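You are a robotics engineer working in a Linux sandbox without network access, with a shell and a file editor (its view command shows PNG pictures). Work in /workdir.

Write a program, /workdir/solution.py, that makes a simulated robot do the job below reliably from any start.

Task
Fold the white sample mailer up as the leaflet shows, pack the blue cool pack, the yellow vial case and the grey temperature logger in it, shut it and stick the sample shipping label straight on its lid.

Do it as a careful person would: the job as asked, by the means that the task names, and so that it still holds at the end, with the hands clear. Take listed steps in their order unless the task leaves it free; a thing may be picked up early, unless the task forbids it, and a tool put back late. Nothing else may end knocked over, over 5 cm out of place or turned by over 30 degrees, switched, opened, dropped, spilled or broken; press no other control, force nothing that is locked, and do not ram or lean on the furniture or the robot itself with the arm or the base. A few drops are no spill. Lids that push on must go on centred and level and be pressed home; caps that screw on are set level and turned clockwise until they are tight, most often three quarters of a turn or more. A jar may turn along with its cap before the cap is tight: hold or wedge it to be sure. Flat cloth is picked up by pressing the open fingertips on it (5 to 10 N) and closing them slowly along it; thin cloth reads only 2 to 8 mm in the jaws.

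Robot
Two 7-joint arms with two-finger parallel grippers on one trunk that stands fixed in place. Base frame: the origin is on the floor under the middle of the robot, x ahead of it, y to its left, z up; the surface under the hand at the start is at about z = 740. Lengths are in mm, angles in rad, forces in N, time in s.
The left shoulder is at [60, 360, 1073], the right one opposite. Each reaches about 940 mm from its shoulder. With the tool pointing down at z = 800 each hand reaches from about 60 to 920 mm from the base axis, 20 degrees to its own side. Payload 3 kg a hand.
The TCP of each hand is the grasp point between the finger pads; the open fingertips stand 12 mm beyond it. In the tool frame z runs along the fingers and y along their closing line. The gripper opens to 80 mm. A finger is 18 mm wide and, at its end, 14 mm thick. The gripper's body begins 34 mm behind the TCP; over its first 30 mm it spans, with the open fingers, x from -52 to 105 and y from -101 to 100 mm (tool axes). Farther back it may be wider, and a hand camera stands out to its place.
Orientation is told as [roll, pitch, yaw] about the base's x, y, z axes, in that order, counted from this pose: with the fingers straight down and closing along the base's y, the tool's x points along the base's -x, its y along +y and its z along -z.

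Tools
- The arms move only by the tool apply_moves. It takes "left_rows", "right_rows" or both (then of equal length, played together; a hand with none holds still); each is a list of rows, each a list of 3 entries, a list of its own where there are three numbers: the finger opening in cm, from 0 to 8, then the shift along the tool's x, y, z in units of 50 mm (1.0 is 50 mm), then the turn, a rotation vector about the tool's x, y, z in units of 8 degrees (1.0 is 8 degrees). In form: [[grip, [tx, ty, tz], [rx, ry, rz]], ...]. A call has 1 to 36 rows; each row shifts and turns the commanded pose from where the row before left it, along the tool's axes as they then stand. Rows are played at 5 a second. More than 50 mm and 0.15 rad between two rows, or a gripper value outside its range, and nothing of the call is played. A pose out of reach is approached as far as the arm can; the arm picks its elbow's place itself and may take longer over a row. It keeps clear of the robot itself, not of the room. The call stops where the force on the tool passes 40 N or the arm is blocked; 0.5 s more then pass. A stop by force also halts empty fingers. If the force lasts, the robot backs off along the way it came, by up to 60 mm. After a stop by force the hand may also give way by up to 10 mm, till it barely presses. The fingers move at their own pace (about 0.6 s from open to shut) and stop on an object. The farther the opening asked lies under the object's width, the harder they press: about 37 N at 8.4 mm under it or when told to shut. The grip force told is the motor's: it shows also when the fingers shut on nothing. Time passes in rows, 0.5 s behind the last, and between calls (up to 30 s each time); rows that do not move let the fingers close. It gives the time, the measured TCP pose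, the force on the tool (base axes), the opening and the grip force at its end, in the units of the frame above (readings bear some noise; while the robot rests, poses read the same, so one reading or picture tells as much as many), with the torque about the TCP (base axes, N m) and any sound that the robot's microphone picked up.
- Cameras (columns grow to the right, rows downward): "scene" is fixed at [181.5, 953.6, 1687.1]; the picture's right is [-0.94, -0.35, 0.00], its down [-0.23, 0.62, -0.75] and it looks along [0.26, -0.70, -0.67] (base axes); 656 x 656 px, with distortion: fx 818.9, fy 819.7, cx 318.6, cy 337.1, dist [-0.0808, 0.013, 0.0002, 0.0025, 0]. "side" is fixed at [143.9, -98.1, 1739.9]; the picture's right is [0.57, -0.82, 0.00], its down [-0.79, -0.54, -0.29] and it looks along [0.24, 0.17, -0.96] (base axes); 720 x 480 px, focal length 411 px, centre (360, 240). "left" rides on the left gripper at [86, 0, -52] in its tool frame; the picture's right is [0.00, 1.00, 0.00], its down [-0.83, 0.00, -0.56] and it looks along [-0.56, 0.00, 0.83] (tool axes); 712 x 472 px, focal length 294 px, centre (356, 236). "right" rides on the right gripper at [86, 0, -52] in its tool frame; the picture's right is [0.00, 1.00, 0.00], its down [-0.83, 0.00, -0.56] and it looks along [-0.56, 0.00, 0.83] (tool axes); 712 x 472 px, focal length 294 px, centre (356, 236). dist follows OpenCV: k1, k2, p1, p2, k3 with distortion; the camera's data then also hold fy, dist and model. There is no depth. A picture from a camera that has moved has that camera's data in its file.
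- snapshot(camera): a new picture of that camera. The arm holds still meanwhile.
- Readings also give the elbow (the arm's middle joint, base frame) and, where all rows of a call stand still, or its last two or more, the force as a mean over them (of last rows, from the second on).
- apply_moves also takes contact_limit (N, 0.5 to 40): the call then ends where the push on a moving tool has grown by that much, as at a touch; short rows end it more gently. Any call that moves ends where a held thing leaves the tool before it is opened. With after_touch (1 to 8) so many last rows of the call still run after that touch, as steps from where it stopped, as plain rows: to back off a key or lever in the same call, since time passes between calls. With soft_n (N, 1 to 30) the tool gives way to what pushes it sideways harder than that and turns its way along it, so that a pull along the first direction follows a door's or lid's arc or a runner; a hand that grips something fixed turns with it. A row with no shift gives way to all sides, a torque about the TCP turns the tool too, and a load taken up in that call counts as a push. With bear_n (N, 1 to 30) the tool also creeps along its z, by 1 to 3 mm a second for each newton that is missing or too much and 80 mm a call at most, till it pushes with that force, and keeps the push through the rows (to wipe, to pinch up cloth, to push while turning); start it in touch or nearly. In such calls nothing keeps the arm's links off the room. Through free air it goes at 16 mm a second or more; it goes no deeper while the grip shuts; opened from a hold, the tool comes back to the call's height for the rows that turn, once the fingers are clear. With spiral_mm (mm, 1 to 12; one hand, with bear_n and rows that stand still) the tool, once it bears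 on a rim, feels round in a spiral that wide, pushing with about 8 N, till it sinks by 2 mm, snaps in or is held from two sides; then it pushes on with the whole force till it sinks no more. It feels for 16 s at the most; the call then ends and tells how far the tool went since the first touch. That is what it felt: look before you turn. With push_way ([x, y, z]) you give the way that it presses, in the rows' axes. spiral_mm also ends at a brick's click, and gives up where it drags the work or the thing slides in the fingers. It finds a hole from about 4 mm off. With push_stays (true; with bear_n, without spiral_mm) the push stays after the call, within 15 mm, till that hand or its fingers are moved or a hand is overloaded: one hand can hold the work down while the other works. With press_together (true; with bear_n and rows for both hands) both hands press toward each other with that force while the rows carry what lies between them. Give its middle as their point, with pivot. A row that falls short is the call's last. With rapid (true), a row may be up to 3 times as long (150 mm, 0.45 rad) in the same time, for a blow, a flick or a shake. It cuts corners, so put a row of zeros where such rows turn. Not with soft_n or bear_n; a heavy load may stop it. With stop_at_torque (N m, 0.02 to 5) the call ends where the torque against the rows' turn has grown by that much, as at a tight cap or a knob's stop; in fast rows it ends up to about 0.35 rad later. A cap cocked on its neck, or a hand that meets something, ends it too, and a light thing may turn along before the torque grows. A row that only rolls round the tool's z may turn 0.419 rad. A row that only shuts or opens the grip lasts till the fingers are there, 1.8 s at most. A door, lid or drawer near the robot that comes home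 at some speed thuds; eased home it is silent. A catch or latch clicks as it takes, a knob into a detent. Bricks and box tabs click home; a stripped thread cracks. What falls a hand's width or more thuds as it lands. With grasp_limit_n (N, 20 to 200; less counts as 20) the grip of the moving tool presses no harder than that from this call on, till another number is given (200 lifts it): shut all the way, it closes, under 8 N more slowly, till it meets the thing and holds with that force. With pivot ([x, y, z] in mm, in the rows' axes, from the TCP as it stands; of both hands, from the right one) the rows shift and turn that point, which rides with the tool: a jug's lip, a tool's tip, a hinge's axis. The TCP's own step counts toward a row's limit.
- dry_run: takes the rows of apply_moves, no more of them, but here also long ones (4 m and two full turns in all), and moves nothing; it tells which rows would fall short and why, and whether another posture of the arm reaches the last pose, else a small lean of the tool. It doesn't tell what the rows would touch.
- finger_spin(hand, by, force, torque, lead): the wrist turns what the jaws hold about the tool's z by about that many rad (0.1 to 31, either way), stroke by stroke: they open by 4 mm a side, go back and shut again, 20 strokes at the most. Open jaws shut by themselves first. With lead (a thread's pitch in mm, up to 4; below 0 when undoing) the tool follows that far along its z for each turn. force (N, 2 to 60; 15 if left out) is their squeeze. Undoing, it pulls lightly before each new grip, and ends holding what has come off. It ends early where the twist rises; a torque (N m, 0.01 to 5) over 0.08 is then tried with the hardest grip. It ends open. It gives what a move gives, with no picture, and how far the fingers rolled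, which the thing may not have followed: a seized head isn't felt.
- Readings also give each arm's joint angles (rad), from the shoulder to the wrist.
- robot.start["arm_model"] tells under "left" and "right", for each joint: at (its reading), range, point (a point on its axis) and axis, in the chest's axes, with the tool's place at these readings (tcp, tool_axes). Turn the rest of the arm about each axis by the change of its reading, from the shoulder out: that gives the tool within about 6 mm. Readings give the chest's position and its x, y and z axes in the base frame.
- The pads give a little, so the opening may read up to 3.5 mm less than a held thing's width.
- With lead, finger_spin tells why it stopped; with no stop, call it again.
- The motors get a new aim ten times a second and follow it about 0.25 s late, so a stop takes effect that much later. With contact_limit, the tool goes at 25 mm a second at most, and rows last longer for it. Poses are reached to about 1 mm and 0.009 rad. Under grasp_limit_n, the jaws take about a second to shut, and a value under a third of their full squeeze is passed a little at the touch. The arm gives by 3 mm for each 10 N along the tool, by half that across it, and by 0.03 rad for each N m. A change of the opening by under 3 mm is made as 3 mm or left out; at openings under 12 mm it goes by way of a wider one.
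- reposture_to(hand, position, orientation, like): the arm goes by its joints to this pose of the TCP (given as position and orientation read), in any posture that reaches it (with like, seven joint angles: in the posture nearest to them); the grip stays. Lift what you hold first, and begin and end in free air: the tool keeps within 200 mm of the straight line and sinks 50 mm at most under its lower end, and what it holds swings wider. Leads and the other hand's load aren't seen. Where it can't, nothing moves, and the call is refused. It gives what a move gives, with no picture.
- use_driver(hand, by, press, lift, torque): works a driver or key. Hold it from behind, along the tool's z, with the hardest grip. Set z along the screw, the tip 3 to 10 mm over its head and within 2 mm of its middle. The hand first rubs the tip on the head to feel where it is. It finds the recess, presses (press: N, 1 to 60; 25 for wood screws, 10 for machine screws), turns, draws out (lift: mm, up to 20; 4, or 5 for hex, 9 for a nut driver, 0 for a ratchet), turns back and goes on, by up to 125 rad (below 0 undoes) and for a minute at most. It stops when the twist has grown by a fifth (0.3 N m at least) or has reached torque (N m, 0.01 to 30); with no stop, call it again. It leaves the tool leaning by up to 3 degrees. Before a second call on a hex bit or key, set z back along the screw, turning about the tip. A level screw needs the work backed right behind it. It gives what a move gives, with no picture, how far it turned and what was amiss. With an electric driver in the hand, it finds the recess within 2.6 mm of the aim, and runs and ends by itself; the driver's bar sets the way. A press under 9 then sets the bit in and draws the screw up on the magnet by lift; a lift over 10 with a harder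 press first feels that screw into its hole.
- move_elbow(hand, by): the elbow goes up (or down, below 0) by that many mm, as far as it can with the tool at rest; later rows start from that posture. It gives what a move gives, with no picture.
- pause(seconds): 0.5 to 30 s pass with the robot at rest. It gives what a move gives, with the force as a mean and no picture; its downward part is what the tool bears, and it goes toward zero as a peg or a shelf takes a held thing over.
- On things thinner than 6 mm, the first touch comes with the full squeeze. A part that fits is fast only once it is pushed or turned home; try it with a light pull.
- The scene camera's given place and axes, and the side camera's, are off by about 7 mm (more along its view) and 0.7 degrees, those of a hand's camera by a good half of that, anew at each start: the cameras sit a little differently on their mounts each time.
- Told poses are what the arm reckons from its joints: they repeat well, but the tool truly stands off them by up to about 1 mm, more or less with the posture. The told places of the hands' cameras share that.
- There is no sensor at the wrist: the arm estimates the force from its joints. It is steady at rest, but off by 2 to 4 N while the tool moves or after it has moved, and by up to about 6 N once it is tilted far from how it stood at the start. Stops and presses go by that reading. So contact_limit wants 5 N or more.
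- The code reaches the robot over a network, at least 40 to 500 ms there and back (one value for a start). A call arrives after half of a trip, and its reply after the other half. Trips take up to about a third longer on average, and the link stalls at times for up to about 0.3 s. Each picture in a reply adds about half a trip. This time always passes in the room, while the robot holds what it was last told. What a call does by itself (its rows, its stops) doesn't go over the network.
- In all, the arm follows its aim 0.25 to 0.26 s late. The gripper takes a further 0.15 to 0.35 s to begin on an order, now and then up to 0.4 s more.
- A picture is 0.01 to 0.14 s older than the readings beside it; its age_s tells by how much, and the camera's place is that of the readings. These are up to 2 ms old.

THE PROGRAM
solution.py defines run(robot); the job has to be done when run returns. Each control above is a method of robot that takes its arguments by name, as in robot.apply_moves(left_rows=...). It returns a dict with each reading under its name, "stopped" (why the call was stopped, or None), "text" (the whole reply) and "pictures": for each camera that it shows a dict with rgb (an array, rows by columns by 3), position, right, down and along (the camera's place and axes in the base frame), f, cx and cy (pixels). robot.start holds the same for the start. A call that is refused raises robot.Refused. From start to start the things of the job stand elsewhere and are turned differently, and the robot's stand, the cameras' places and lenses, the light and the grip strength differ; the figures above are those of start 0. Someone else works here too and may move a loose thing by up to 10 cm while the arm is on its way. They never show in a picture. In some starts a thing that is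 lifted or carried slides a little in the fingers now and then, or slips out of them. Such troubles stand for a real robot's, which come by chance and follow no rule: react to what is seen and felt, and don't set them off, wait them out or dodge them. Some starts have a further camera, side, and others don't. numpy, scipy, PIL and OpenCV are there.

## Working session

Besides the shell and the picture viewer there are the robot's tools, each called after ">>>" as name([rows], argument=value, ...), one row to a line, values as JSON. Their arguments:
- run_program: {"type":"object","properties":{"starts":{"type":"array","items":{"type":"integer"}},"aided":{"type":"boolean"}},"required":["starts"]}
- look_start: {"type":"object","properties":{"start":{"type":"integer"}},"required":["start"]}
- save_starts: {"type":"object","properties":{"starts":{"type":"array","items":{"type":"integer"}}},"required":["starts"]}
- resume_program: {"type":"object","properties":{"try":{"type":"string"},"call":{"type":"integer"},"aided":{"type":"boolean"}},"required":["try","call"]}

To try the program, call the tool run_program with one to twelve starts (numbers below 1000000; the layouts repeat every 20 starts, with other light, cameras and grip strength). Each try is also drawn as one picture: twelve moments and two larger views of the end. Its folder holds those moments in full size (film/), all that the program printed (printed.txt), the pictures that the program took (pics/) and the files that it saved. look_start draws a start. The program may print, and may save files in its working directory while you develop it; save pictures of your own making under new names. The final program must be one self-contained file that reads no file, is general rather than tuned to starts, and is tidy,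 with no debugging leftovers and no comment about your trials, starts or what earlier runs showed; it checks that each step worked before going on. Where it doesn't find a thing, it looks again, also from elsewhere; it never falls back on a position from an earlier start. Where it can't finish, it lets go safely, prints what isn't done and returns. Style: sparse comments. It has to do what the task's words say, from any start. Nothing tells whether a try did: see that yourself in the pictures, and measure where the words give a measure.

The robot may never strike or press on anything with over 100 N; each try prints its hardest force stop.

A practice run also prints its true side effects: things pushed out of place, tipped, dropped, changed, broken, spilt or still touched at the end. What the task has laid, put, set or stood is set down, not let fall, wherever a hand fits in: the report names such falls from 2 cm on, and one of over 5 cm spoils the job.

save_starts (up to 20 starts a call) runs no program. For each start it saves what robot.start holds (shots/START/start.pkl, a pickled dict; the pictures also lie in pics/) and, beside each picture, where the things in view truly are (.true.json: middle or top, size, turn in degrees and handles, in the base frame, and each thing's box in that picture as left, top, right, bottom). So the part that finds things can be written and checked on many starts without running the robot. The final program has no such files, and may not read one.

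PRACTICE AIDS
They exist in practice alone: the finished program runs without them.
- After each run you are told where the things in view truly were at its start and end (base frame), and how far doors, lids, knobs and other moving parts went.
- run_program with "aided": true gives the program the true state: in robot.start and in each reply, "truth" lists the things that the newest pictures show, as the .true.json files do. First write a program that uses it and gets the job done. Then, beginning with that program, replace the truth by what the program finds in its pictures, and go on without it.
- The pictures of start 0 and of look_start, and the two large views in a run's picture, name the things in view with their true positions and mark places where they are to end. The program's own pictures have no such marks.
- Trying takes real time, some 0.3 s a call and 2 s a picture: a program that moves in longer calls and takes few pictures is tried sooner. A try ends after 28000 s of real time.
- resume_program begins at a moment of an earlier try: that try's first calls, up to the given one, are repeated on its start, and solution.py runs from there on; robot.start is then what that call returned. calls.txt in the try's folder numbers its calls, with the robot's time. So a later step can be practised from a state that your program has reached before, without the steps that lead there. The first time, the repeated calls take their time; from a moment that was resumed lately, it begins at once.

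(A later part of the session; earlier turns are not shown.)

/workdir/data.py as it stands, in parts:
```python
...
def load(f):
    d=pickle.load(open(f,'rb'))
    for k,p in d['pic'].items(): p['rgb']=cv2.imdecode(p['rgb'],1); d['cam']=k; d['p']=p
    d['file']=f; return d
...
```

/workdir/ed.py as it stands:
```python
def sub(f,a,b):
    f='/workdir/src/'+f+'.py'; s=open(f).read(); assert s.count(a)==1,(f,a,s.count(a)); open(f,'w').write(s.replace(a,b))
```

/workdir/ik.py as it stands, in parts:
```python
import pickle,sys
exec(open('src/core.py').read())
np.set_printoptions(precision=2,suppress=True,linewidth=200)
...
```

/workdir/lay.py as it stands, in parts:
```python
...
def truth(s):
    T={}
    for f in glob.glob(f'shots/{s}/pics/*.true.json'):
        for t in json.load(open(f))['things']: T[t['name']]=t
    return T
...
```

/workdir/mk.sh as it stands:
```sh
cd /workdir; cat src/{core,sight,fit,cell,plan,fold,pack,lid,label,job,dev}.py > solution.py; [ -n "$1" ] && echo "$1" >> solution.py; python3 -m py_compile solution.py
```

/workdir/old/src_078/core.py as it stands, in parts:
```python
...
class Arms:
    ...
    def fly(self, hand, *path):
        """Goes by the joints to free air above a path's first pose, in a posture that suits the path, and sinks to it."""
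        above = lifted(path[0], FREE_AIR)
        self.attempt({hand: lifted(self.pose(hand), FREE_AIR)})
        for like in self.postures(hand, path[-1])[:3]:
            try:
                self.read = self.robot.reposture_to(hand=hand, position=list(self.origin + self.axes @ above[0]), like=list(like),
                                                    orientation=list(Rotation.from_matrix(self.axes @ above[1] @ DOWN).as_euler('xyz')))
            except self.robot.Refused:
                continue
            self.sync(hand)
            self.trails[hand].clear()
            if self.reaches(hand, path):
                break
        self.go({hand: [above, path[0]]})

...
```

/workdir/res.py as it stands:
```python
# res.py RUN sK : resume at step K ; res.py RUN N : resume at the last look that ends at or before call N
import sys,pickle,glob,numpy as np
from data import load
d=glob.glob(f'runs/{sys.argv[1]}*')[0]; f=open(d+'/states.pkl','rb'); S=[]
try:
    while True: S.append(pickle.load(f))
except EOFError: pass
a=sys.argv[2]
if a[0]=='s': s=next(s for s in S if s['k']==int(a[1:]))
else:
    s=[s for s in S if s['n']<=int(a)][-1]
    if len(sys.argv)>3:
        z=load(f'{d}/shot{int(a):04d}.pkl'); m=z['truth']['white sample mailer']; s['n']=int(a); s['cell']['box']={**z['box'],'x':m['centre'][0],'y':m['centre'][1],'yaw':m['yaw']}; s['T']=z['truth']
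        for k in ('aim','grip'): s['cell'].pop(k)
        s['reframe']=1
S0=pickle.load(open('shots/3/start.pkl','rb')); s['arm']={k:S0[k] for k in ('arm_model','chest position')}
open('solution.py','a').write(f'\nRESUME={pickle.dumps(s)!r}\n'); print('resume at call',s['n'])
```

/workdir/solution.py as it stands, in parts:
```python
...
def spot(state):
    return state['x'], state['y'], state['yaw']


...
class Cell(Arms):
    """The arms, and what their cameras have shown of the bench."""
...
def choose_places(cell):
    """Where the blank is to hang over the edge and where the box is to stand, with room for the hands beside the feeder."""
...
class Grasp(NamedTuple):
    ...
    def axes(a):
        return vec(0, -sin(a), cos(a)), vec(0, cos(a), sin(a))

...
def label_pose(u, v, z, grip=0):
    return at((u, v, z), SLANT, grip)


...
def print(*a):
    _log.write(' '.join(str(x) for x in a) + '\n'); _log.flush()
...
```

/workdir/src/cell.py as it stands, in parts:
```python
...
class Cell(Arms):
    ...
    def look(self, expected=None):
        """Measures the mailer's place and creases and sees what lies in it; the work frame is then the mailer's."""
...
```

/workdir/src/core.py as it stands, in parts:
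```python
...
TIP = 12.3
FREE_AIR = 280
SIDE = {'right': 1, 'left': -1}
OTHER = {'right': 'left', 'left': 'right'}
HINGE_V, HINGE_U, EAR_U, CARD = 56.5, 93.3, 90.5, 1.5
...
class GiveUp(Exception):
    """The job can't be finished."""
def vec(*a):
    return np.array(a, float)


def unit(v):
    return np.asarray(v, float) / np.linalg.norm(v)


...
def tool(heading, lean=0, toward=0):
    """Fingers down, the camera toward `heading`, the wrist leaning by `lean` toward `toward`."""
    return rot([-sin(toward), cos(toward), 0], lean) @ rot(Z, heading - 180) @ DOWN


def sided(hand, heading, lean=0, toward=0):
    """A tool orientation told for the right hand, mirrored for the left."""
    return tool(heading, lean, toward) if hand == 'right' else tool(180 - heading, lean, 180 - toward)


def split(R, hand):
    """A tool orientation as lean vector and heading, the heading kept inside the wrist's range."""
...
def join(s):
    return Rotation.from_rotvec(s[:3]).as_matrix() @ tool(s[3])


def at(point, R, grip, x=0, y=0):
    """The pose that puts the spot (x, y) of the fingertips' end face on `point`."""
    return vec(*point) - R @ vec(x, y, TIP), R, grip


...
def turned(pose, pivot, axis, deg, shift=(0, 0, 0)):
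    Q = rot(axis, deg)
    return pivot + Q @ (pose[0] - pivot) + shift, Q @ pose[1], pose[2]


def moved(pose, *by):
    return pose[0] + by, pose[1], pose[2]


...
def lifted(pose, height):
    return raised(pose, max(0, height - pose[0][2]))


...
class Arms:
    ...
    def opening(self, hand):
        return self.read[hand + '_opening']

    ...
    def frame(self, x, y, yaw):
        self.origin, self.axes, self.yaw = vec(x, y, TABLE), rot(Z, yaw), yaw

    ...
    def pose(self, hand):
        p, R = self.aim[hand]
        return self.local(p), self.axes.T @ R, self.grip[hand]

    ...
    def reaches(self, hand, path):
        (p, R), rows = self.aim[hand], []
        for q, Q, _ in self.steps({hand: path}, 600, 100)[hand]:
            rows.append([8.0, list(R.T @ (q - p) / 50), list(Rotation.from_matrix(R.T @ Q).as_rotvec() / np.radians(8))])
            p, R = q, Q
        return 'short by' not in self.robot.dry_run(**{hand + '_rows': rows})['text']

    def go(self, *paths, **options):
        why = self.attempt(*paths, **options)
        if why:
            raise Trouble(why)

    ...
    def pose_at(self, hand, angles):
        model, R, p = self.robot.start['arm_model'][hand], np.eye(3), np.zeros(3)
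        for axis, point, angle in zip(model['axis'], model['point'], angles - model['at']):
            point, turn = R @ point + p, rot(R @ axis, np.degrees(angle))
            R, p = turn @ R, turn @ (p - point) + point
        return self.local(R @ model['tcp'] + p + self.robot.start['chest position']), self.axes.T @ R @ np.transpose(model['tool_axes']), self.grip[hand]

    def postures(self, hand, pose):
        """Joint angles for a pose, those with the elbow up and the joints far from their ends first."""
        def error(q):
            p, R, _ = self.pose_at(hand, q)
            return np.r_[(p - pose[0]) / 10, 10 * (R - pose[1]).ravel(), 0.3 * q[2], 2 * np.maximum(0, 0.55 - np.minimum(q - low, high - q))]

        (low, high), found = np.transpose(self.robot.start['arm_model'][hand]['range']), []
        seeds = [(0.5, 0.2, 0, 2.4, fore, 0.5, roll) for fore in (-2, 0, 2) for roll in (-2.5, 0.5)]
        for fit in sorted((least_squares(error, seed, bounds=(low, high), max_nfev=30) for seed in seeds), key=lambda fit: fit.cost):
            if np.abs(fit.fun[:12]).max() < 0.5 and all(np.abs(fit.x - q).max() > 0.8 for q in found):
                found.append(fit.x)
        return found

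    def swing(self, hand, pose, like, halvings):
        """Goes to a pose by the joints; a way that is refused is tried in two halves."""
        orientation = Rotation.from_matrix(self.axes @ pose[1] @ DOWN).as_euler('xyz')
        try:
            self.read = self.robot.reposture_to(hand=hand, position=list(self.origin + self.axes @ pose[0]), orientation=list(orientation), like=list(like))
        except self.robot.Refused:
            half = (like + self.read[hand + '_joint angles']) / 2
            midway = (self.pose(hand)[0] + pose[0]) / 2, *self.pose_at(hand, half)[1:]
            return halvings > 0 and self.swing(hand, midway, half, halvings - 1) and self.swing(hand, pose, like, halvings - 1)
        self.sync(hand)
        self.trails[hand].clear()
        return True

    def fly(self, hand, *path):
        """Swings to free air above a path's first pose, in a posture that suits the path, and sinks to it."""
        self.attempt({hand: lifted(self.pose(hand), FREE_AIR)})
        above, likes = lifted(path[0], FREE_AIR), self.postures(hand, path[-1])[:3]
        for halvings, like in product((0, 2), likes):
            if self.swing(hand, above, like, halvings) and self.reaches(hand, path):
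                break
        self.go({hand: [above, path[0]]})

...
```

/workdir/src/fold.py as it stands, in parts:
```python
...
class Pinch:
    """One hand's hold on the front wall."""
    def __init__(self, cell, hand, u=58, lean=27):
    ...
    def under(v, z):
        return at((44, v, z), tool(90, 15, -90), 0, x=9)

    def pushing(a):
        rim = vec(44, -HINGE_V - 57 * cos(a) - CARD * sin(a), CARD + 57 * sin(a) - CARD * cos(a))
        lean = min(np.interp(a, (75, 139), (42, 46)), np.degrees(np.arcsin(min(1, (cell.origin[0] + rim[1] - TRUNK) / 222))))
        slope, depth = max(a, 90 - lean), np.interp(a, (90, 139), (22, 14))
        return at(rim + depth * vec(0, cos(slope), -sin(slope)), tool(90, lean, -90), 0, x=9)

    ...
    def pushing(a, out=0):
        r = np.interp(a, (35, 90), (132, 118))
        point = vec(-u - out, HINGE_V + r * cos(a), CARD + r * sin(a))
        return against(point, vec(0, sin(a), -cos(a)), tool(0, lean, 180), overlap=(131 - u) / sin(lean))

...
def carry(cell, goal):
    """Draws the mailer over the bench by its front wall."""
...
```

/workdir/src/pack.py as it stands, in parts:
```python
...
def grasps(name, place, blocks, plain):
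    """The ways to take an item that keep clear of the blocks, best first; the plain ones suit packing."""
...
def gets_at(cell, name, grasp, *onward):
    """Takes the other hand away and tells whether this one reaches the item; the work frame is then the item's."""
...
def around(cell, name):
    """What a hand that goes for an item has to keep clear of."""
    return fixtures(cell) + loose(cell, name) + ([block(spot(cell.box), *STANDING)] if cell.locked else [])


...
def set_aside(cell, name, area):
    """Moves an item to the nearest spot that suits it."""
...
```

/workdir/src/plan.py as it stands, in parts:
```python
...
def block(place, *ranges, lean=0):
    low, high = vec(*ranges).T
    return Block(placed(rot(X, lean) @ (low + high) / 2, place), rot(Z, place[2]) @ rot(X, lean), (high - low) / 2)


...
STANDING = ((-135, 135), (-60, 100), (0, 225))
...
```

```bash
cd /workdir; python3 - <<'E'
from ed import sub
s=open('src/core.py').read()
a=s.index("    def postures(self"); b=s.index("    def swing(self")
s=s[:a]+'''    def postures(self, hand, first, last):
        """Joint angles for a first pose that lead on to a last one; those with the elbow up and leeway in the joints come first."""
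        def error(q, pose):
            p, R, _ = self.pose_at(hand, q)
            return np.r_[(p - pose[0]) / 10, 10 * (R - pose[1]).ravel(), 0.5 * q[2], 2 * np.maximum(0, LEEWAY - np.minimum(q - low, high - q))]

        (low, high), fits, found = np.transpose(self.robot.start['arm_model'][hand]['range']), [], []
        for fore, roll in product((-2, 0, 2), (-2.5, 0.5)):
            end = least_squares(error, (0.5 * SIDE[hand], 0.2, 0, 2.4, fore, 0.5, roll), bounds=(low, high), max_nfev=30, args=(last,))
            begin = least_squares(error, end.x, bounds=(low, high), max_nfev=30, args=(first,))
            if np.abs([begin.fun[:12], end.fun[:12]]).max() < 0.5:
                fits.append((begin.cost + end.cost + 0.02 * np.sum((begin.x - end.x) ** 2), begin.x))
        for _, q in sorted(fits, key=lambda fit: fit[0]):
            if all(np.abs(q - other).max() > 0.8 for other in found):
                found.append(q)
        return found[:3]

'''+s[b:]
s=s.replace("FREE_AIR = 280\n","FREE_AIR = 280\nLEEWAY = np.array([0.5, 0.5, 0.5, 0.25, 0.5, 0.35, 0.5])\n")
s=s.replace("""        above, likes = lifted(path[0], FREE_AIR), self.postures(hand, path[-1])[:3]
        for halvings, like in product((0, 2), likes):
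            if self.swing(hand, above, like, halvings) and self.reaches(hand, path):""","""        above = lifted(path[0], FREE_AIR)
        for like in self.postures(hand, above, min(path, key=lambda pose: pose[0][2])):
            if self.swing(hand, above, like) and self.reaches(hand, path):""")
s=s.replace("def swing(self, hand, pose, like, halvings):","def swing(self, hand, pose, like, halvings=2):")
open('src/core.py','w').write(s)
E
bash mk.sh; cat > k4.py <<'E'
import sys,time,pickle
from lay import truth
exec(open('solution.py').read().split('# ---- development only')[0])
np.set_printoptions(precision=1,suppress=True,linewidth=200)
edges=[300,450,350,450,400,300,400,250,400,400,300,350,250,350,300,400,400,300,400,350]
tp=lambda t: dict(x=t['centre'][0],y=t['centre'][1],yaw=t['yaw'])
class R0: start=pickle.load(open('shots/3/start.pkl','rb'))
def show(c,tag,h,*path):
    t=time.time(); above=lifted(path[0],FREE_AIR); low=min(path,key=lambda p:p[0][2]); Q=c.postures(h,above,low)
    from ik import ik
    o=''
    for q in Q[:1]:
        r=q
        for t_ in np.linspace(0,1,12): r=ik(h,c.origin+c.axes@(above[0]+(low[0]-above[0])*t_),c.axes@low[1],r)
        o+=f' {q} > {r}'
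    print('  ',tag,len(Q),o)
for s in eval(sys.argv[1]):
    T=truth(s); c=Cell(R0); c.edge=edges[s]; c.feeder=tp(T['sample shipping label']); c.leaflet=dict(x=c.edge+(476 if s==16 else 444),y=0,yaw=-90); choose_places(c)
    print(s,vec(*c.start),vec(*c.home))
    def pinch(h,u=58,lean=27,rest=77):
        g=vec(SIDE[h]*u,-HINGE_V,48),sided(h,0,lean,0),0; a=turned(g,vec(0,-HINGE_V,CARD),X,90-rest); show(c,f'pinch {h[0]}{lean}',h,moved(a,0,-10,90),a)
    c.frame(*c.start); pinch('right',66)
    c.frame(*c.home); pinch('left'); pinch('right'); pinch('left',23,5,90)
    show(c,'lay     ','right',label_pose(160,-22,135),label_pose(20,-25,100))
    c.frame(*spot(c.feeder)); P=lambda v,z: at((0,v,z),tool(0,44,-90),0); show(c,'peel    ','right',P(-50,102),P(-23,76))
E
time python3 k4.py "[12,7,5,14,0,1]"
```

```text
12 [343.  65. -90.] [488. 190. -90.]
   pinch r27 3  [ 2.14 -0.35 -0.87  2.43  2.45 -0.49 -3.  ] > [  75.62  -15.54   -0.73 -140.12    6.29  -55.29  -13.27]
   pinch l27 1  [ 0.08 -0.62  0.12  2.88  0.79  0.73 -2.  ] > [ 0.29  0.24  0.01  2.66  1.87  0.4  -3.15]
   pinch r27 2  [ 0.97  0.07  0.    2.31  0.36  0.27 -0.98] > [ 0.56  0.7   0.49  2.17  0.71 -0.25 -1.5 ]
   pinch l5 1  [ 0.36 -0.43 -0.    2.66  0.11  0.88 -1.28] > [ 0.36  0.26  0.06  2.7   0.42  0.16 -1.56]
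   lay      2  [ 0.91 -0.02 -0.    2.39 -1.58  0.73  0.61] > [ 1.02  0.62  0.07  1.93 -1.64  0.88  0.84]
   peel     3  [ 0.01 -0.41  0.    2.7  -2.24 -0.13  0.57] > [ 0.91  0.23 -0.61  2.61 -3.12  0.41  1.75]
7 [343.  40. -90.] [488.  75. -90.]
   pinch r27 3  [ 2.01 -0.41 -0.77  2.5   2.45 -0.5  -3.02] > [ 2.05  0.46 -0.85  2.62  2.47  0.4  -2.73]
   pinch l27 3  [ 0.53 -0.47  0.03  2.81  0.72  0.46 -1.67] > [ 0.82  0.33 -0.2   2.53  2.07  0.36 -3.01]
   pinch r27 2  [ 1.12  0.15 -0.51  2.05 -2.49 -0.58  1.65] > [ 0.78  0.59 -0.2   2.41 -0.87 -0.48 -0.09]
   pinch l5 1  [ 0.61 -0.26 -0.    2.51  0.1   0.84 -1.03] > [ 0.59  0.34  0.05  2.55  0.27  0.21 -1.21]
   lay      2  [ 0.69 -0.26 -0.    2.64 -1.78  0.59  0.66] > [ 0.84  0.43  0.13  2.26 -1.87  0.85  1.02]
   peel     2  [ 0.26 -0.24 -0.    2.6  -1.25  0.55  0.27] > [ 0.21  0.32 -0.    2.41 -1.94  0.53  1.01]
5 [393.   0. -90.] [538.  90. -90.]
   pinch r27 3  [ 1.98 -0.52 -0.92  2.5   2.42 -0.53 -3.19] > [ 3.4  -0.36 -2.63  2.51  2.86  0.16 -3.78]
   pinch l27 2  [ 0.45 -0.34  0.    2.69  0.74  0.5  -1.77] > [ 0.59  0.37 -0.08  2.44  1.88  0.34 -2.93]
   pinch r27 3  [ 0.79 -0.04  0.    2.42  0.59  0.33 -1.35] > [ 0.64  0.58  0.23  2.1   1.85  0.05 -2.67]
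   pinch l5 1  [ 0.52 -0.16 -0.    2.4   0.1   0.86 -1.12] > [ 0.5   0.4   0.04  2.44  0.23  0.27 -1.25]
   lay      2  [ 0.64 -0.11 -0.    2.49 -1.82  0.55  0.66] > [ 0.78  0.51  0.12  2.12 -1.88  0.81  0.96]
   peel     3  [ 0.93 -0.72 -0.97  2.58  2.44 -0.34  1.64] > [ 1.96 -0.34 -2.16  2.6   2.49  0.33  1.54]
14 [393.   0. -90.] [523.  45. -90.]
   pinch r27 3  [ 1.98 -0.52 -0.92  2.5   2.42 -0.53 -3.19] > [ 3.4  -0.36 -2.63  2.51  2.86  0.16 -3.78]
   pinch l27 2  [ 0.58 -0.31  0.    2.68  0.71  0.43 -1.65] > [ 0.74  0.39 -0.1   2.41  1.98  0.31 -2.9 ]
   pinch r27 2  [ 0.75 -0.15 -0.    2.54  0.64  0.33 -1.44] > [ 0.79  0.49  0.02  2.23  1.98  0.18 -2.77]
   pinch l5 1  [ 0.62 -0.13 -0.    2.37  0.09  0.85 -1.02] > [ 0.59  0.42  0.04  2.4   0.21  0.28 -1.14]
   lay      2  [ 0.56 -0.22 -0.    2.6  -1.91  0.5   0.7 ] > [ 0.72  0.42  0.15  2.26 -1.97  0.81  1.04]
   peel     3  [-1.98  0.94  1.65  2.61 -1.45  0.33 -1.19] > [-1.58  1.26  1.12  2.36 -2.31  0.36 -0.73]
0 [393.  40. -90.] [538. 175. -90.]
   pinch r27 3  [ 2.16 -0.43 -1.04  2.4   2.44 -0.52 -3.16] > [ 3.78 -0.37 -2.88  2.43  2.78  0.15 -3.53]
   pinch l27 1  [ 0.22 -0.42  0.    2.74  0.74  0.64 -1.96] > [ 0.38  0.32 -0.07  2.53  1.75  0.41 -3.  ]
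   pinch r27 1  [ 0.88  0.12 -0.    2.23  0.44  0.32 -1.13] > [ 0.51  0.72  0.46  2.08  0.84 -0.16 -1.69]
   pinch l5 1  [ 0.35 -0.27 -0.    2.51  0.11  0.87 -1.29] > [ 0.34  0.34  0.05  2.55  0.29  0.23 -1.47]
   lay      2  [ 0.8   0.04 -0.    2.32 -1.65  0.65  0.59] > [ 0.92  0.65  0.08  1.88 -1.7   0.83  0.82]
   peel     2  [ 0.4  -0.3  -0.    2.64 -1.18  0.67  0.33] > [ 0.34  0.28 -0.01  2.48 -1.82  0.59  1.03]
1 [543.   0. -90.] [543. -15. -90.]
   pinch r27 2  [ 0.63 -0.2   0.    2.57  0.7   0.4  -1.6 ] > [ 0.69  0.45 -0.    2.3   1.91  0.24 -2.8 ]
   pinch l27 2  [ 0.67 -0.16  0.    2.54  0.68  0.38 -1.54] > [ 0.7   0.48  0.03  2.25  1.9   0.21 -2.77]
   pinch r27 2  [ 0.61 -0.21  0.    2.58  0.7   0.41 -1.61] > [ 0.68  0.45 -0.01  2.31  1.91  0.25 -2.81]
   pinch l5 1  [ 0.69  0.02 -0.    2.19  0.09  0.87 -0.94] > [ 0.66  0.51  0.03  2.22  0.16  0.36 -1.03]
   lay      2  [ 0.38 -0.24  0.    2.61 -2.12  0.38  0.79] > [ 0.57  0.37  0.17  2.35 -2.13  0.78  1.1 ]
   peel     3  [ 0.07  0.27  0.    2.16  0.62 -0.07 -2.15] > [-0.29  0.82  0.42  1.96  0.5  -0.43 -2.26]
real	0m11.801s
user	0m11.668s
sys	0m0.147s
```

```bash
cd /workdir; grep -h "fly [0-9]" runs/081*/log.txt | cut -c7-100 | awk '{$1="";print}' | sort | uniq -c | sort -k19,20 | awk '{$1=$1;print}' | head -70; sed -i 's/for q in Q\[:1\]:/for q in Q[:int(sys.argv[2])]:/' k4.py; python3 k4.py "[12,5]" 3 | grep "pinch r27\|^[0-9]"
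```

```text
1 l 0.6 0.4 0.0 2.4 0.2 0.3 -1.2 -> 0.7 -0.1 -0.1 2.4 0.1 0.8 -1.0 __init__ bend_wing
1 l 0.8 0.4 -0.1 2.5 0.5 0.3 -1.4 -> 0.6 -0.2 -0.0 2.5 0.1 0.9 -1.1 __init__ bend_wing
1 l 1.2 0.4 -0.7 2.6 1.1 0.4 -2.1 -> 0.4 -0.5 -0.0 2.7 0.1 0.9 -1.4 __init__ bend_wing
1 r 0.8 0.5 -0.0 2.2 0.2 0.4 -0.9 -> 0.7 0.0 0.1 2.2 0.1 0.9 -0.8 __init__ bend_wing
1 r 0.8 0.5 0.0 2.2 0.2 0.4 -1.0 -> 0.6 0.0 0.1 2.2 0.1 0.9 -0.9 __init__ bend_wing
1 r 1.0 0.7 -0.0 1.9 0.1 0.5 -0.6 -> 0.9 0.3 0.1 1.8 0.0 0.9 -0.5 __init__ bend_wing
1 r 1.1 0.3 -0.2 2.6 2.4 0.3 -3.1 -> -0.0 -0.8 0.9 2.8 1.3 0.8 -1.7 __init__ carry
1 r 1.3 0.3 -0.3 2.6 2.4 0.3 -3.1 -> -0.0 -0.9 0.9 2.8 1.3 0.9 -1.8 __init__ carry
1 r 1.8 0.5 -0.6 2.3 2.3 0.2 -2.6 -> 0.3 -0.3 0.8 2.6 0.8 0.3 -1.1 __init__ carry
1 r 1.9 0.4 -0.7 2.6 2.4 0.4 -2.8 -> 0.4 -0.7 0.7 2.9 1.1 0.5 -1.5 __init__ carry
1 r 2.0 0.5 -0.8 2.5 2.4 0.4 -2.7 -> 0.5 -0.5 0.6 2.8 1.0 0.4 -1.3 __init__ carry
1 l -1.0 0.7 0.8 2.5 -2.3 -0.0 0.3 -> -1.9 1.5 1.9 2.9 -1.2 1.1 -0.6 __init__ crease_side
1 l 0.5 0.4 -0.0 2.4 1.9 0.3 -2.9 -> -0.2 -0.4 0.6 2.6 1.0 0.6 -2.0 __init__ crease_side
1 l 0.6 0.3 0.0 2.5 2.1 0.3 -3.1 -> -0.4 -0.8 0.9 2.7 1.3 0.9 -2.0 __init__ crease_side
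1 l 0.6 0.4 -0.0 2.4 1.9 0.3 -2.9 -> -0.2 -0.4 0.8 2.6 1.1 0.7 -1.9 __init__ crease_side
1 r 0.7 0.5 -0.0 2.3 1.4 0.3 -2.2 -> 0.1 -0.1 0.6 2.4 0.7 0.7 -1.5 __init__ crease_side
1 r 0.7 0.6 -0.0 2.1 1.2 0.4 -2.0 -> 1.1 0.1 -0.4 2.2 0.6 0.7 -1.4 __init__ crease_side
1 r 0.8 0.5 0.0 2.3 1.5 0.3 -2.1 -> 0.1 -0.1 0.6 2.4 0.8 0.6 -1.4 __init__ crease_side
1 r 1.0 0.6 -0.0 2.0 1.3 0.2 -1.8 -> 1.4 0.1 -0.4 2.2 0.6 0.5 -1.0 __init__ crease_side
1 r 1.0 0.6 0.0 2.1 1.3 0.2 -1.8 -> 1.4 0.1 -0.5 2.2 0.6 0.5 -1.1 __init__ crease_side
1 r 1.0 0.6 0.0 2.1 1.3 0.3 -1.8 -> 1.4 0.1 -0.5 2.2 0.6 0.5 -1.1 __init__ crease_side
1 l -1.0 0.7 0.8 2.5 -2.3 -0.0 0.3 -> -1.8 1.5 1.9 2.8 -1.2 1.1 -0.6 __init__ fold_ears
1 l -1.0 0.7 0.8 2.5 -2.3 -0.1 0.3 -> -1.9 1.5 1.9 2.8 -1.1 1.1 -0.6 __init__ fold_ears
1 l 0.5 0.4 -0.0 2.4 1.8 0.3 -2.9 -> -0.2 -0.4 0.6 2.6 1.0 0.7 -2.0 __init__ fold_ears
1 l 0.6 0.3 0.0 2.5 2.1 0.3 -3.1 -> -0.4 -0.8 0.9 2.7 1.3 0.9 -2.0 __init__ fold_ears
1 l 0.6 0.4 0.0 2.4 1.9 0.3 -2.9 -> -0.2 -0.4 0.8 2.6 1.1 0.7 -1.9 __init__ fold_ears
1 r 0.8 0.5 -0.0 2.2 1.9 0.2 -2.7 -> 0.0 -0.2 0.7 2.5 0.8 0.5 -1.6 __init__ fold_ears
1 r 0.8 0.6 -0.0 2.1 1.8 0.2 -2.5 -> 0.6 0.0 0.2 2.4 0.6 0.3 -1.4 __init__ fold_ears
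1 r 0.9 0.5 -0.0 2.2 2.1 0.2 -2.8 -> 0.1 -0.2 0.8 2.5 0.9 0.4 -1.5 __init__ fold_ears
1 r 1.1 0.6 0.0 2.0 1.8 0.0 -2.4 -> 1.7 0.1 -0.7 2.3 0.5 0.3 -1.1 __init__ fold_ears
1 r -1.1 0.3 1.1 2.3 -2.2 -0.1 0.2 -> -0.9 -0.1 0.7 2.5 -1.8 -0.5 -0.1 inspect_label lay_lab
1 r -0.5 0.3 0.7 2.3 -2.1 0.2 0.5 -> -0.6 -0.2 0.7 2.4 -2.3 -0.3 0.8 inspect_label lay_label
1 r -1.6 1.0 1.1 2.4 -2.3 0.2 -0.5 -> -1.7 0.3 1.4 2.3 -2.2 -0.4 -0.1 peel_label lay_label
1 r 0.3 0.2 -0.0 2.5 -1.8 0.5 0.9 -> 0.6 -0.3 -0.4 2.6 -1.3 0.6 0.3 peel_label lay_label
1 r 0.9 0.4 0.0 2.3 -1.9 0.8 1.1 -> 0.6 -0.2 -0.1 2.6 -1.9 0.5 0.7 inspect_label lay_label
1 r 1.0 0.4 -0.0 2.3 -1.8 0.8 1.0 -> 0.8 -0.3 -0.1 2.7 -1.7 0.7 0.6 inspect_label lay_label
1 r 1.1 0.6 0.0 1.9 -1.5 0.9 0.8 -> 1.0 -0.0 0.0 2.4 -1.5 0.8 0.6 inspect_label lay_label
1 r 2.1 1.0 -1.4 2.8 2.5 0.6 -3.1 -> 2.6 0.9 -2.0 2.9 1.8 0.5 -2.7 peel_label lay_label
1 r 1.0 0.3 -0.2 2.6 2.4 0.3 -3.1 -> 0.0 -0.8 0.8 2.8 1.3 0.8 -1.8 __init__ lift_back
1 r 1.2 0.3 -0.3 2.6 2.4 0.3 -3.1 -> -0.0 -0.9 0.9 2.8 1.3 0.8 -1.8 __init__ lift_back
1 r 1.7 0.4 -0.6 2.6 2.4 0.4 -2.8 -> 0.4 -0.7 0.7 2.9 1.1 0.6 -1.5 __init__ lift_back
1 r 1.9 0.4 -0.7 2.5 2.4 0.4 -2.7 -> 0.6 -0.6 0.6 2.8 1.0 0.4 -1.3 __init__ lift_back
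1 l -0.0 -0.2 0.3 2.7 0.7 0.5 -1.5 -> 0.0 -0.4 0.2 2.6 0.6 0.7 -1.3 both_sides look
1 l -0.5 -0.3 0.6 2.7 0.8 0.7 -1.8 -> -0.5 -0.5 0.5 2.7 0.7 0.9 -1.7 both_sides look
1 l -0.5 -0.7 1.0 2.8 1.2 0.8 -1.6 -> -0.5 -0.8 0.9 2.8 1.1 1.0 -1.5 both_sides look
1 l -0.5 -0.7 1.0 2.8 1.2 0.9 -1.6 -> -0.5 -0.8 0.9 2.8 1.1 1.0 -1.5 both_sides look
1 l -0.6 -0.7 1.1 2.8 1.3 0.9 -1.7 -> -0.5 -0.8 0.9 2.7 1.1 1.0 -1.5 both_sides look
1 l 0.0 -0.2 0.3 2.7 0.7 0.5 -1.5 -> 0.0 -0.4 0.2 2.6 0.6 0.7 -1.4 both_sides look
1 l 0.0 -0.2 0.3 2.7 0.7 0.5 -1.5 -> 0.1 -0.4 0.2 2.6 0.5 0.7 -1.3 both_sides look
1 l 0.1 -0.2 0.2 2.7 0.7 0.5 -1.5 -> 0.2 -0.3 0.1 2.6 0.5 0.7 -1.3 both_sides look
1 l 0.2 -0.0 0.0 2.5 0.6 0.5 -1.5 -> 0.3 -0.2 -0.1 2.5 0.4 0.7 -1.3 both_sides look
1 l 0.2 -0.0 0.0 2.5 0.6 0.6 -1.5 -> 0.2 -0.2 -0.0 2.5 0.4 0.7 -1.3 both_sides look
1 l 0.2 -0.0 0.0 2.5 0.6 0.6 -1.5 -> 0.3 -0.2 -0.1 2.5 0.4 0.7 -1.3 both_sides look
1 l 0.2 -0.2 0.2 2.6 0.6 0.5 -1.5 -> 0.3 -0.3 0.0 2.6 0.5 0.7 -1.3 both_sides look
1 l 0.3 -0.1 0.1 2.6 0.6 0.5 -1.4 -> 0.3 -0.2 -0.0 2.5 0.4 0.7 -1.2 both_sides look
1 l 0.3 -0.1 0.1 2.6 0.6 0.5 -1.4 -> 0.4 -0.3 -0.1 2.6 0.4 0.7 -1.2 both_sides look
1 r -0.3 -0.4 0.9 2.8 1.0 0.6 -1.5 -> -0.2 -0.6 0.7 2.7 0.9 0.8 -1.4 both_sides look
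1 r -0.4 -0.4 1.0 2.7 1.1 0.7 -1.6 -> -0.3 -0.6 0.8 2.7 0.9 0.9 -1.4 both_sides look
1 r -0.4 -0.5 1.0 2.8 1.1 0.7 -1.5 -> -0.3 -0.7 0.8 2.7 1.0 0.9 -1.4 both_sides look
1 r -0.5 -0.6 1.1 2.7 1.2 0.8 -1.6 -> -0.4 -0.7 0.9 2.7 1.0 1.0 -1.5 both_sides look
1 r 0.1 -0.3 0.6 2.7 0.8 0.4 -1.2 -> 0.2 -0.4 0.4 2.7 0.6 0.6 -1.1 both_sides look
1 r 0.3 -0.2 0.4 2.7 0.7 0.4 -1.1 -> 0.5 -0.3 0.2 2.7 0.5 0.6 -1.0 both_sides look
1 r 0.5 0.0 0.0 2.5 0.5 0.4 -1.1 -> 0.5 -0.1 -0.0 2.4 0.4 0.6 -1.0 both_sides look
1 r 0.5 0.0 0.0 2.5 0.5 0.4 -1.2 -> 0.6 -0.1 -0.1 2.4 0.4 0.6 -1.0 both_sides look
1 r 0.6 -0.0 0.0 2.5 0.5 0.4 -1.0 -> 0.7 -0.2 -0.1 2.5 0.4 0.5 -0.9 both_sides look
1 r 0.6 -0.0 0.0 2.5 0.5 0.4 -1.1 -> 0.7 -0.2 -0.1 2.5 0.4 0.6 -0.9 both_sides look
1 r 0.6 0.1 -0.0 2.3 0.5 0.5 -1.1 -> 0.4 0.0 0.2 2.3 0.4 0.6 -1.0 both_sides look
1 r 0.8 0.1 -0.0 2.4 0.3 0.3 -0.6 -> 0.9 0.0 -0.1 2.3 0.2 0.5 -0.5 both_sides look
1 r 0.8 0.1 0.0 2.4 0.3 0.3 -0.6 -> 0.8 0.0 0.0 2.3 0.2 0.5 -0.5 both_sides look
1 r 0.8 0.1 0.0 2.4 0.3 0.3 -0.6 -> 1.6 0.0 -0.8 2.3 0.2 0.5 -0.5 both_sides look
12 [343.  65. -90.] [488. 190. -90.]
   pinch r27 3  [ 2.14 -0.35 -0.87  2.43  2.45 -0.49 -3.  ] > [  75.62  -15.54   -0.73 -140.12    6.29  -55.29  -13.27] [ 0.08 -0.27  0.7   2.45 -2.36 -0.51  1.7 ] > [-1.43 -0.7   2.33  2.74 -0.66 -0.84  0.17] [ 0.94 -0.51  0.19  2.9   0.46  0.24 -0.92] > [ 3.48 -0.6  -2.45  2.8   0.34 -0.7  -1.11]
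   pinch r27 2  [ 0.97  0.07  0.    2.31  0.36  0.27 -0.98] > [ 0.56  0.7   0.49  2.17  0.71 -0.25 -1.5 ] [ 1.2   0.37 -0.45  1.74 -2.51 -0.58  1.88] > [ 0.69  0.74  0.08  1.8  -2.27 -0.19  1.43]
5 [393.   0. -90.] [538.  90. -90.]
   pinch r27 3  [ 1.98 -0.52 -0.92  2.5   2.42 -0.53 -3.19] > [ 3.4  -0.36 -2.63  2.51  2.86  0.16 -3.78] [ 0.38 -0.23  0.19  2.49 -2.46 -0.52  1.55] > [ 0.74  0.48 -0.11  2.85 -0.46 -0.7  -0.54] [-1.99  0.23  2.63  2.45 -2.71 -0.47  1.78] > [-0.71  0.9   1.05  2.62 -2.38  0.41  0.77]
   pinch r27 3  [ 0.79 -0.04  0.    2.42  0.59  0.33 -1.35] > [ 0.64  0.58  0.23  2.1   1.85  0.05 -2.67] [-0.88  0.6   1.6   2.38 -0.88  0.43 -0.3 ] > [ 0.02  0.76  0.52  2.07 -1.89 -0.02  0.61] [ 0.73  0.26 -0.14  1.88 -2.56 -0.58  1.7 ] > [ 0.24  0.72  0.33  1.93 -2.34 -0.15  1.19]
```

```bash
cd /workdir; python3 - <<'E'
s=open('src/core.py').read()
a=s.index("    def postures(self"); b=s.index("    def swing(self")
s=s[:a]+'''    def postures(self, hand, pose):
        """Joint angles for a pose, those with the elbow up, the wrist bent and leeway in the joints first."""
        def error(q):
            p, R, _ = self.pose_at(hand, q)
            return np.r_[(p - pose[0]) / 10, 10 * (R - pose[1]).ravel(), 0.4 * q[2], 2 * np.maximum(0, LEEWAY - np.minimum(q - low, high - q))]

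        (low, high), found = np.transpose(self.robot.start['arm_model'][hand]['range']), []
        seeds = [(0.5, 0.2, 0, 2.4, fore, 0.5, roll) for fore in (-2, 0, 2) for roll in (-2.5, 0.5)]
        for fit in sorted((least_squares(error, seed, bounds=(low, high), max_nfev=30) for seed in seeds), key=lambda fit: fit.cost):
            if np.abs(fit.fun[:12]).max() < 0.5 and all(np.abs(fit.x - q).max() > 0.8 for q in found):
                found.append(fit.x)
        return found[:3]

'''+s[b:]
s=s.replace("[0.5, 0.5, 0.5, 0.25, 0.5, 0.35, 0.5]","[0.5, 0.5, 0.5, 0.35, 0.5, 0.8, 0.45]")
s=s.replace("self.postures(hand, above, min(path, key=lambda pose: pose[0][2]))","self.postures(hand, min(path, key=lambda pose: pose[0][2]))")
open('src/core.py','w').write(s)
s=open('k4.py').read()
a=s.index("def show"); b=s.index("for s in eval")
s=s[:a]+'''def show(c,tag,h,*path):
    Q=c.postures(h,min(path,key=lambda p:p[0][2])); L.append(tag+' '+' '.join(f'{a:.1f}' for a in Q[0]))
'''+s[b:].replace("    print(s,vec(*c.start),vec(*c.home))","    L=[]").replace("; pinch('left',23,5,90)","")+"    print(s,*L,sep=' | ')\n"
open('k4.py','w').write(s.replace('pinch {h[0]}{lean}','{h[0]}').replace('lay     ','lay').replace('peel    ','peel'))
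E
bash mk.sh; python3 k4.py "range(20)"
```

```text
0 | r 1.5 0.4 -0.5 2.5 2.4 0.3 -2.9 | l 0.3 0.3 0.0 2.5 1.7 0.4 -3.0 | r 1.2 0.7 -0.2 2.0 1.7 0.2 -2.2 | lay 1.0 0.6 0.0 1.9 -1.7 0.8 0.8 | peel 0.3 0.3 -0.0 2.5 -1.8 0.6 1.0
1 | r 0.7 0.5 -0.0 2.3 1.9 0.2 -2.8 | l 0.7 0.5 -0.0 2.3 1.9 0.2 -2.8 | r 0.7 0.4 0.0 2.3 1.9 0.2 -2.8 | lay 0.7 0.4 -0.0 2.3 -2.1 0.7 1.1 | peel -0.6 0.9 0.6 1.7 -2.2 0.2 0.2
2 | r 0.8 0.3 -0.0 2.5 2.3 0.2 -3.1 | l 0.7 0.4 0.0 2.4 2.1 0.3 -3.0 | r 0.9 0.5 -0.1 2.3 2.0 0.2 -2.8 | lay 0.9 0.4 -0.0 2.3 -2.0 0.8 1.1 | peel 0.1 0.3 -0.0 2.4 -2.2 0.4 1.1
3 | r 0.7 0.5 -0.0 2.3 1.9 0.2 -2.8 | l 0.6 0.4 0.0 2.4 1.9 0.3 -2.9 | r 0.9 0.5 -0.1 2.2 1.9 0.2 -2.6 | lay 0.8 0.5 0.0 2.2 -1.9 0.7 1.0 | peel -1.1 1.1 1.0 2.0 -2.2 0.2 -0.5
4 | r 1.1 0.5 -0.2 2.2 2.0 0.2 -2.6 | l 0.3 0.3 0.0 2.5 1.7 0.4 -3.0 | r 1.1 0.7 -0.2 1.9 1.6 0.2 -2.1 | lay 1.0 0.7 -0.0 1.8 -1.7 0.8 0.8 | peel 0.3 0.6 -0.0 2.0 -2.0 0.3 0.8
5 | r 1.4 0.3 -0.4 2.6 2.4 0.3 -3.0 | l 0.5 0.4 -0.0 2.4 1.9 0.3 -2.9 | r 1.0 0.6 -0.1 2.1 1.8 0.2 -2.5 | lay 0.9 0.5 0.0 2.1 -1.9 0.8 1.0 | peel -0.9 0.2 0.7 2.6 2.4 0.4 1.7
6 | r 0.7 0.4 0.0 2.4 2.1 0.2 -3.0 | l 0.7 0.4 0.0 2.4 2.1 0.2 -3.0 | r 0.8 0.4 -0.0 2.4 2.1 0.2 -2.9 | lay 0.9 0.3 -0.0 2.4 -2.0 0.8 1.1 | peel -0.9 0.7 0.8 2.1 -2.5 0.4 0.4
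7 | r 2.1 0.5 -0.9 2.6 2.4 0.4 -2.7 | l 0.6 0.3 -0.0 2.5 2.1 0.3 -3.1 | r 1.1 0.5 -0.2 2.2 2.1 0.2 -2.7 | lay 1.0 0.4 -0.0 2.3 -1.8 0.8 1.0 | peel 0.2 0.3 -0.0 2.4 -1.9 0.5 1.0
8 | r 0.7 0.4 0.0 2.4 2.1 0.2 -3.0 | l 0.7 0.4 0.0 2.4 2.1 0.2 -3.0 | r 0.8 0.4 -0.0 2.3 2.1 0.2 -2.9 | lay 0.9 0.3 -0.0 2.4 -2.0 0.8 1.1 | peel -1.2 1.0 1.0 2.1 -2.4 0.3 -0.2
9 | r 0.7 0.4 0.0 2.4 2.1 0.2 -3.0 | l 0.6 0.4 0.0 2.4 2.0 0.3 -2.9 | r 0.9 0.5 -0.1 2.2 1.9 0.2 -2.7 | lay 0.9 0.4 -0.0 2.2 -1.9 0.8 1.0 | peel 0.1 0.4 -0.0 2.2 -1.9 0.5 0.9
10 | r 1.4 0.4 -0.5 2.5 2.4 0.3 -3.0 | l 0.4 0.3 -0.0 2.5 1.8 0.3 -3.0 | r 1.1 0.6 -0.2 2.1 1.8 0.2 -2.4 | lay 0.9 0.6 0.0 2.0 -1.8 0.8 0.9 | peel -1.2 1.1 1.1 2.2 -2.4 0.3 -0.3
11 | r 0.8 0.3 -0.0 2.5 2.3 0.2 -3.1 | l 0.7 0.4 0.0 2.4 2.1 0.2 -2.9 | r 0.8 0.4 -0.0 2.3 2.1 0.2 -2.9 | lay 0.9 0.4 -0.0 2.3 -2.0 0.8 1.1 | peel -0.2 0.4 0.2 2.2 -2.4 0.4 1.0
12 | r 2.0 0.5 -0.8 2.6 2.4 0.4 -2.6 | l 0.3 0.2 0.0 2.7 1.9 0.4 -3.1 | r 1.4 0.7 -0.3 2.0 1.8 0.2 -2.2 | lay 1.1 0.6 -0.0 1.9 -1.6 0.8 0.8 | peel 2.0 1.3 -1.2 2.7 2.6 0.8 -2.9
13 | r 0.8 0.3 -0.0 2.5 2.3 0.2 -3.1 | l 0.6 0.4 -0.0 2.4 1.9 0.3 -2.9 | r 0.9 0.5 -0.1 2.2 1.9 0.2 -2.7 | lay 0.9 0.5 -0.0 2.2 -1.9 0.8 1.0 | peel -0.6 0.5 0.6 2.2 2.5 0.2 1.7
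14 | r 1.4 0.3 -0.4 2.6 2.4 0.3 -3.0 | l 0.6 0.4 0.0 2.4 2.0 0.3 -2.9 | r 0.9 0.5 -0.1 2.2 2.0 0.2 -2.7 | lay 0.9 0.4 0.0 2.3 -1.9 0.8 1.1 | peel -0.7 0.5 0.7 2.3 2.4 0.2 1.7
15 | r 0.7 0.4 0.0 2.4 2.1 0.2 -3.0 | l 0.8 0.4 0.0 2.4 2.1 0.2 -3.0 | r 0.8 0.4 0.0 2.4 2.1 0.2 -3.0 | lay 0.9 0.3 -0.0 2.4 -2.0 0.8 1.1 | peel 0.1 0.7 -0.0 1.8 -1.7 0.4 0.6
16 | r 0.7 0.4 0.0 2.4 2.1 0.2 -3.0 | l 0.8 0.4 -0.0 2.3 2.1 0.2 -2.9 | r 0.7 0.4 -0.0 2.4 2.1 0.2 -3.0 | lay 0.8 0.3 0.0 2.5 -2.1 0.8 1.2 | peel -1.5 1.2 1.0 2.2 -1.9 0.2 -1.1
17 | r 1.4 0.4 -0.5 2.5 2.4 0.3 -3.0 | l 0.5 0.4 -0.0 2.5 1.8 0.3 -3.0 | r 1.1 0.6 -0.2 2.1 1.8 0.2 -2.4 | lay 0.9 0.5 0.0 2.1 -1.8 0.8 0.9 | peel -1.2 1.1 1.1 2.2 -2.4 0.4 -0.2
18 | r 0.9 0.5 -0.1 2.3 2.1 0.2 -2.8 | l 0.4 0.4 -0.0 2.4 1.8 0.3 -2.9 | r 1.0 0.6 -0.2 2.0 1.7 0.2 -2.4 | lay 0.9 0.6 0.0 2.0 -1.8 0.7 0.9 | peel -1.1 1.0 1.0 2.1 -2.4 0.2 -0.3
19 | r 0.8 0.3 -0.0 2.5 2.3 0.2 -3.1 | l 0.8 0.4 0.0 2.4 2.1 0.2 -3.0 | r 0.8 0.4 0.0 2.4 2.1 0.2 -3.0 | lay 0.9 0.3 -0.0 2.4 -2.0 0.8 1.1 | peel -1.6 1.2 1.2 2.4 -2.4 0.5 -0.4
```

```bash
cd /workdir; python3 - <<'E'
from ed import sub
sub('fold',"cell.go({'right': at((200, -60, 170), tool(90), 0), 'left': at((-170, 30, 170), tool(90), 0)})","cell.go({'right': at((120, -50, 170), tool(90), 0), 'left': at((-170, 30, 170), tool(90), 0)})")
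sub('fold',"cell.go({'right': [moved(under(-125, 50), 106, 0, 0), under(-121, 30)]}, 100)","cell.go({'right': [at((60, -110, 70), tool(90), 0), under(-121, 30)]}, 100)")
sub('fold',"+ [moved(pushing(65), 110, -10, 60)]}, 60)","+ [at((60, -95, 75), tool(90), 0), at((120, -70, 110), tool(90), 0)]}, 60)")
sub('fold',"def __init__(self, cell, hand, u=58, lean=27):","def __init__(self, cell, hand, u=58, lean=27, newtons=25):")
sub('fold',"wait=3, grasp_limit_n=25)\n        if cell.opening(hand) < 1.2","wait=3, grasp_limit_n=newtons)\n        if cell.opening(hand) < 1.2")
sub('fold',"""    pinch = Pinch(cell, holder)

    def tipped""","""    pinch = Pinch(cell, holder, newtons=36)

    def tipped""")
sub('plan',"STANDING = ((-135, 135), (-60, 100), (0, 225))","STANDING = ((-135, 135), (-60, 100), (0, 225))\nOPEN_BOX = [((-98, 98), (-60, 62), (0, 62)), ((-135, 135), (50, 100), (55, 225))]")
sub('pack',"([block(spot(cell.box), *STANDING)] if cell.locked else [])","[block(spot(cell.box), *ranges) for ranges in OPEN_BOX if cell.locked]")
sub('pack',"""    grasp = next((g for g in grasps(name, spot(cell.places[name]), around(cell, name), True) if gets_at(cell, name, g)), None)
    if grasp is None:
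        set_aside(cell, name, [block(spot(cell.box), *STANDING)])
        return pack(cell, name)
""","""    grasp = packing_grasp(cell, name)
""")
sub('pack',"def pack(cell, name):",'''def packing_grasp(cell, name):
    """A grasp that suits packing; to get one the box is drawn away from an item beside it, or the item is moved."""
    for _ in range(3):
        for grasp in grasps(name, spot(cell.places[name]), around(cell, name), True):
            if gets_at(cell, name, grasp):
                return grasp
        item = vec(*spot(cell.places[name])[:2])
        away = spot(cell.box)[:2] - item
        if np.linalg.norm(away) < 205:
            cell.frame(*spot(cell.box))
            carry(cell, (*np.maximum(item + 220 * unit(away), (cell.start[0], -np.inf)), -90))
            cell.look()
        else:
            set_aside(cell, name, [block(spot(cell.box), *STANDING)])
    raise GiveUp(f'there is no way to grip the {name}')


def pack(cell, name):''')
E
grep -n "def carry" -A10 src/fold.py; bash mk.sh; python3 t5.py "range(20)" | grep -c "GIVEUP\|left"; python3 res.py 081_start65 351; cat runs/081_start65/calls.txt | sed -n 346,354p
```

```text
118:def carry(cell, goal):
119-    """Draws the mailer over the bench by its front wall."""
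120-    cell.go({'left': aside('left')})
121-    pinch = Pinch(cell, 'right')
122-    cell.go({'right': raised(pinch.pose(pinch.rest), 2)}, 10)
123-    cell.frame(*goal)
124-    cell.box.update(zip(PLACE, goal))
125-    cell.go({'right': raised(pinch.pose(pinch.rest), 2)}, 60, 15)
126-    pinch.release()
127-
128-
0
resume at call 350
346 737.8 s apply_moves
347 738.6 s apply_moves
348 741.8 s apply_moves
349 741.8 s snapshot
350 742.0 s snapshot
351 746.1 s apply_moves
352 746.2 s snapshot
353 746.4 s snapshot
354 748.5 s apply_moves
```

>>> resume_program(try="081_start65", call=350, aided=true)

```text
start 65: the program ran to its end; ended at 1075 s after 203 calls; force stops 0; side effects: wm label is still touched; picture: runs/082_start65/film.png
truly, at the start (base frame, mm): white sample mailer middle [409.0, -113.0, 741.0], turned -84.0 degrees; blue cool pack middle [373.0, 233.0, 748.0], turned -92.0 degrees; white sample mailer inside top [413.0, -113.0, 743.0], turned -84.0 degrees; yellow vial case middle [599.0, 146.0, 749.0], turned 143.0 degrees; grey temperature logger middle [414.0, -431.0, 748.0], turned 45.0 degrees; sample shipping label middle [504.0, -383.0, 815.0], turned -67.0 degrees; label feeder middle [544.0, -367.0, 777.0], turned -67.0 degrees; white sample mailer left back ear middle [480.0, 10.0, 741.0], turned to 0.0 degrees (shut 90.0, open 0.0); white sample mailer right inner wall middle [429.0, -299.0, 741.0], turned to 0.0 degrees (shut 90.0, open 0.0); white sample mailer left wall top middle [392.0, 41.0, 741.0], turned to 0.0 degrees (shut 90.0, open 0.0); white sample mailer left lid wing middle [567.0, 8.0, 741.0], turned to 0.0 degrees (shut 90.0, open 0.0); white sample mailer left outer wall middle [395.0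, 9.0, 741.0], turned to -0.0 degrees (shut 90.0, open 0.0); white sample mailer left inner wall middle [388.0, 72.0, 741.0], turned to 0.0 degrees (shut 90.0, open 0.0); white sample mailer right back ear middle [505.0, -218.0, 741.0], turned to 0.0 degrees (shut 90.0, open 0.0); white sample mailer right wall top middle [425.0, -267.0, 741.0], turned to 0.0 degrees (shut 90.0, open 0.0); white sample mailer right outer wall middle [422.0, -235.0, 741.0], turned to -0.0 degrees (shut 90.0, open 0.0)
truly, at the end (base frame, mm): white sample mailer middle [548.0, 87.0, 742.0], turned -88.0 degrees; yellow vial case middle [536.0, 337.0, 749.0], turned -180.0 degrees; grey temperature logger middle [545.0, 85.0, 751.0], turned 2.0 degrees; sample shipping label middle [485.0, -112.0, 962.0], turned -92.0 degrees; white sample mailer left wall top middle [546.0, 177.0, 799.0], turned to 94.9 degrees (shut 90.0, open 0.0); white sample mailer left lid wing middle [547.0, 165.0, 776.0], turned to 100.5 degrees (shut 90.0, open 0.0); white sample mailer left outer wall middle [546.0, 181.0, 771.0], turned to 89.6 degrees (shut 90.0, open 0.0); white sample mailer left front ear middle [514.0, 176.0, 770.0], turned to 89.5 degrees (shut 90.0, open 0.0); white sample mailer left inner wall middle [546.0, 174.0, 770.0], turned to 85.3 degrees (shut 90.0, open 0.0); white sample mailer left back ear middle [577.0, 178.0, 769.0], turned to 89.5 degrees (shut 90.0, open 0.0); white sample mailer lid middle [549.0, 87.0, 797.0], turned to 91.1 degrees (shut 90.0, open 0.0); white sample mailer front wall middle [492.0, 86.0, 770.0], turned to 89.1 degrees (shut 90.0, open 0.0); white sample mailer tuck flap middle [495.0, 86.0, 769.0], turned to 88.5 degrees (shut 90.0, open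 0.0); white sample mailer back wall middle [604.0, 89.0, 771.0], turned to 91.3 degrees (shut 90.0, open 0.0); white sample mailer right wall top middle [551.0, -3.0, 800.0], turned to 88.6 degrees (shut 90.0, open 0.0); white sample mailer right lid wing middle [551.0, 5.0, 776.0], turned to 88.9 degrees (shut 90.0, open 0.0)
truly, parts that move: white sample mailer left back ear turns from 90 (shut) to 0 (open) degrees: 0 at the start, -1.8 to 146.2 on the way, 89.5 at the end; white sample mailer right inner wall turns from 90 (shut) to 0 (open) degrees: 0 at the start, 0 to 109 on the way, 90.6 at the end; white sample mailer left wall top turns from 90 (shut) to 0 (open) degrees: 0 at the start, 0 to 98.7 on the way, 94.9 at the end; white sample mailer left lid wing turns from 90 (shut) to 0 (open) degrees: 0 at the start, 0 to 172 on the way, 100.5 at the end; white sample mailer left outer wall turns from 90 (shut) to 0 (open) degrees: -0 at the start, -0 to 90.4 on the way, 89.6 at the end; white sample mailer left inner wall turns from 90 (shut) to 0 (open) degrees: 0 at the start, 0 to 109.8 on the way, 85.3 at the end; white sample mailer right back ear turns from 90 (shut) to 0 (open) degrees: 0 at the start, -1.8 to 142.4 on the way, 89.5 at the end; white sample mailer right wall top turns from 90 (shut) to 0 (open) degrees: 0 at the start, -0.2 to 99.5 on the way, 88.6 at the end
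GIVEUP laying the label on the lid out of reach, approached as far as the arm can: row 16 (row 16: joint 5, 6 at its end (1 is at the shoulder); short by 4.0 mm and 0.087 rad)
```

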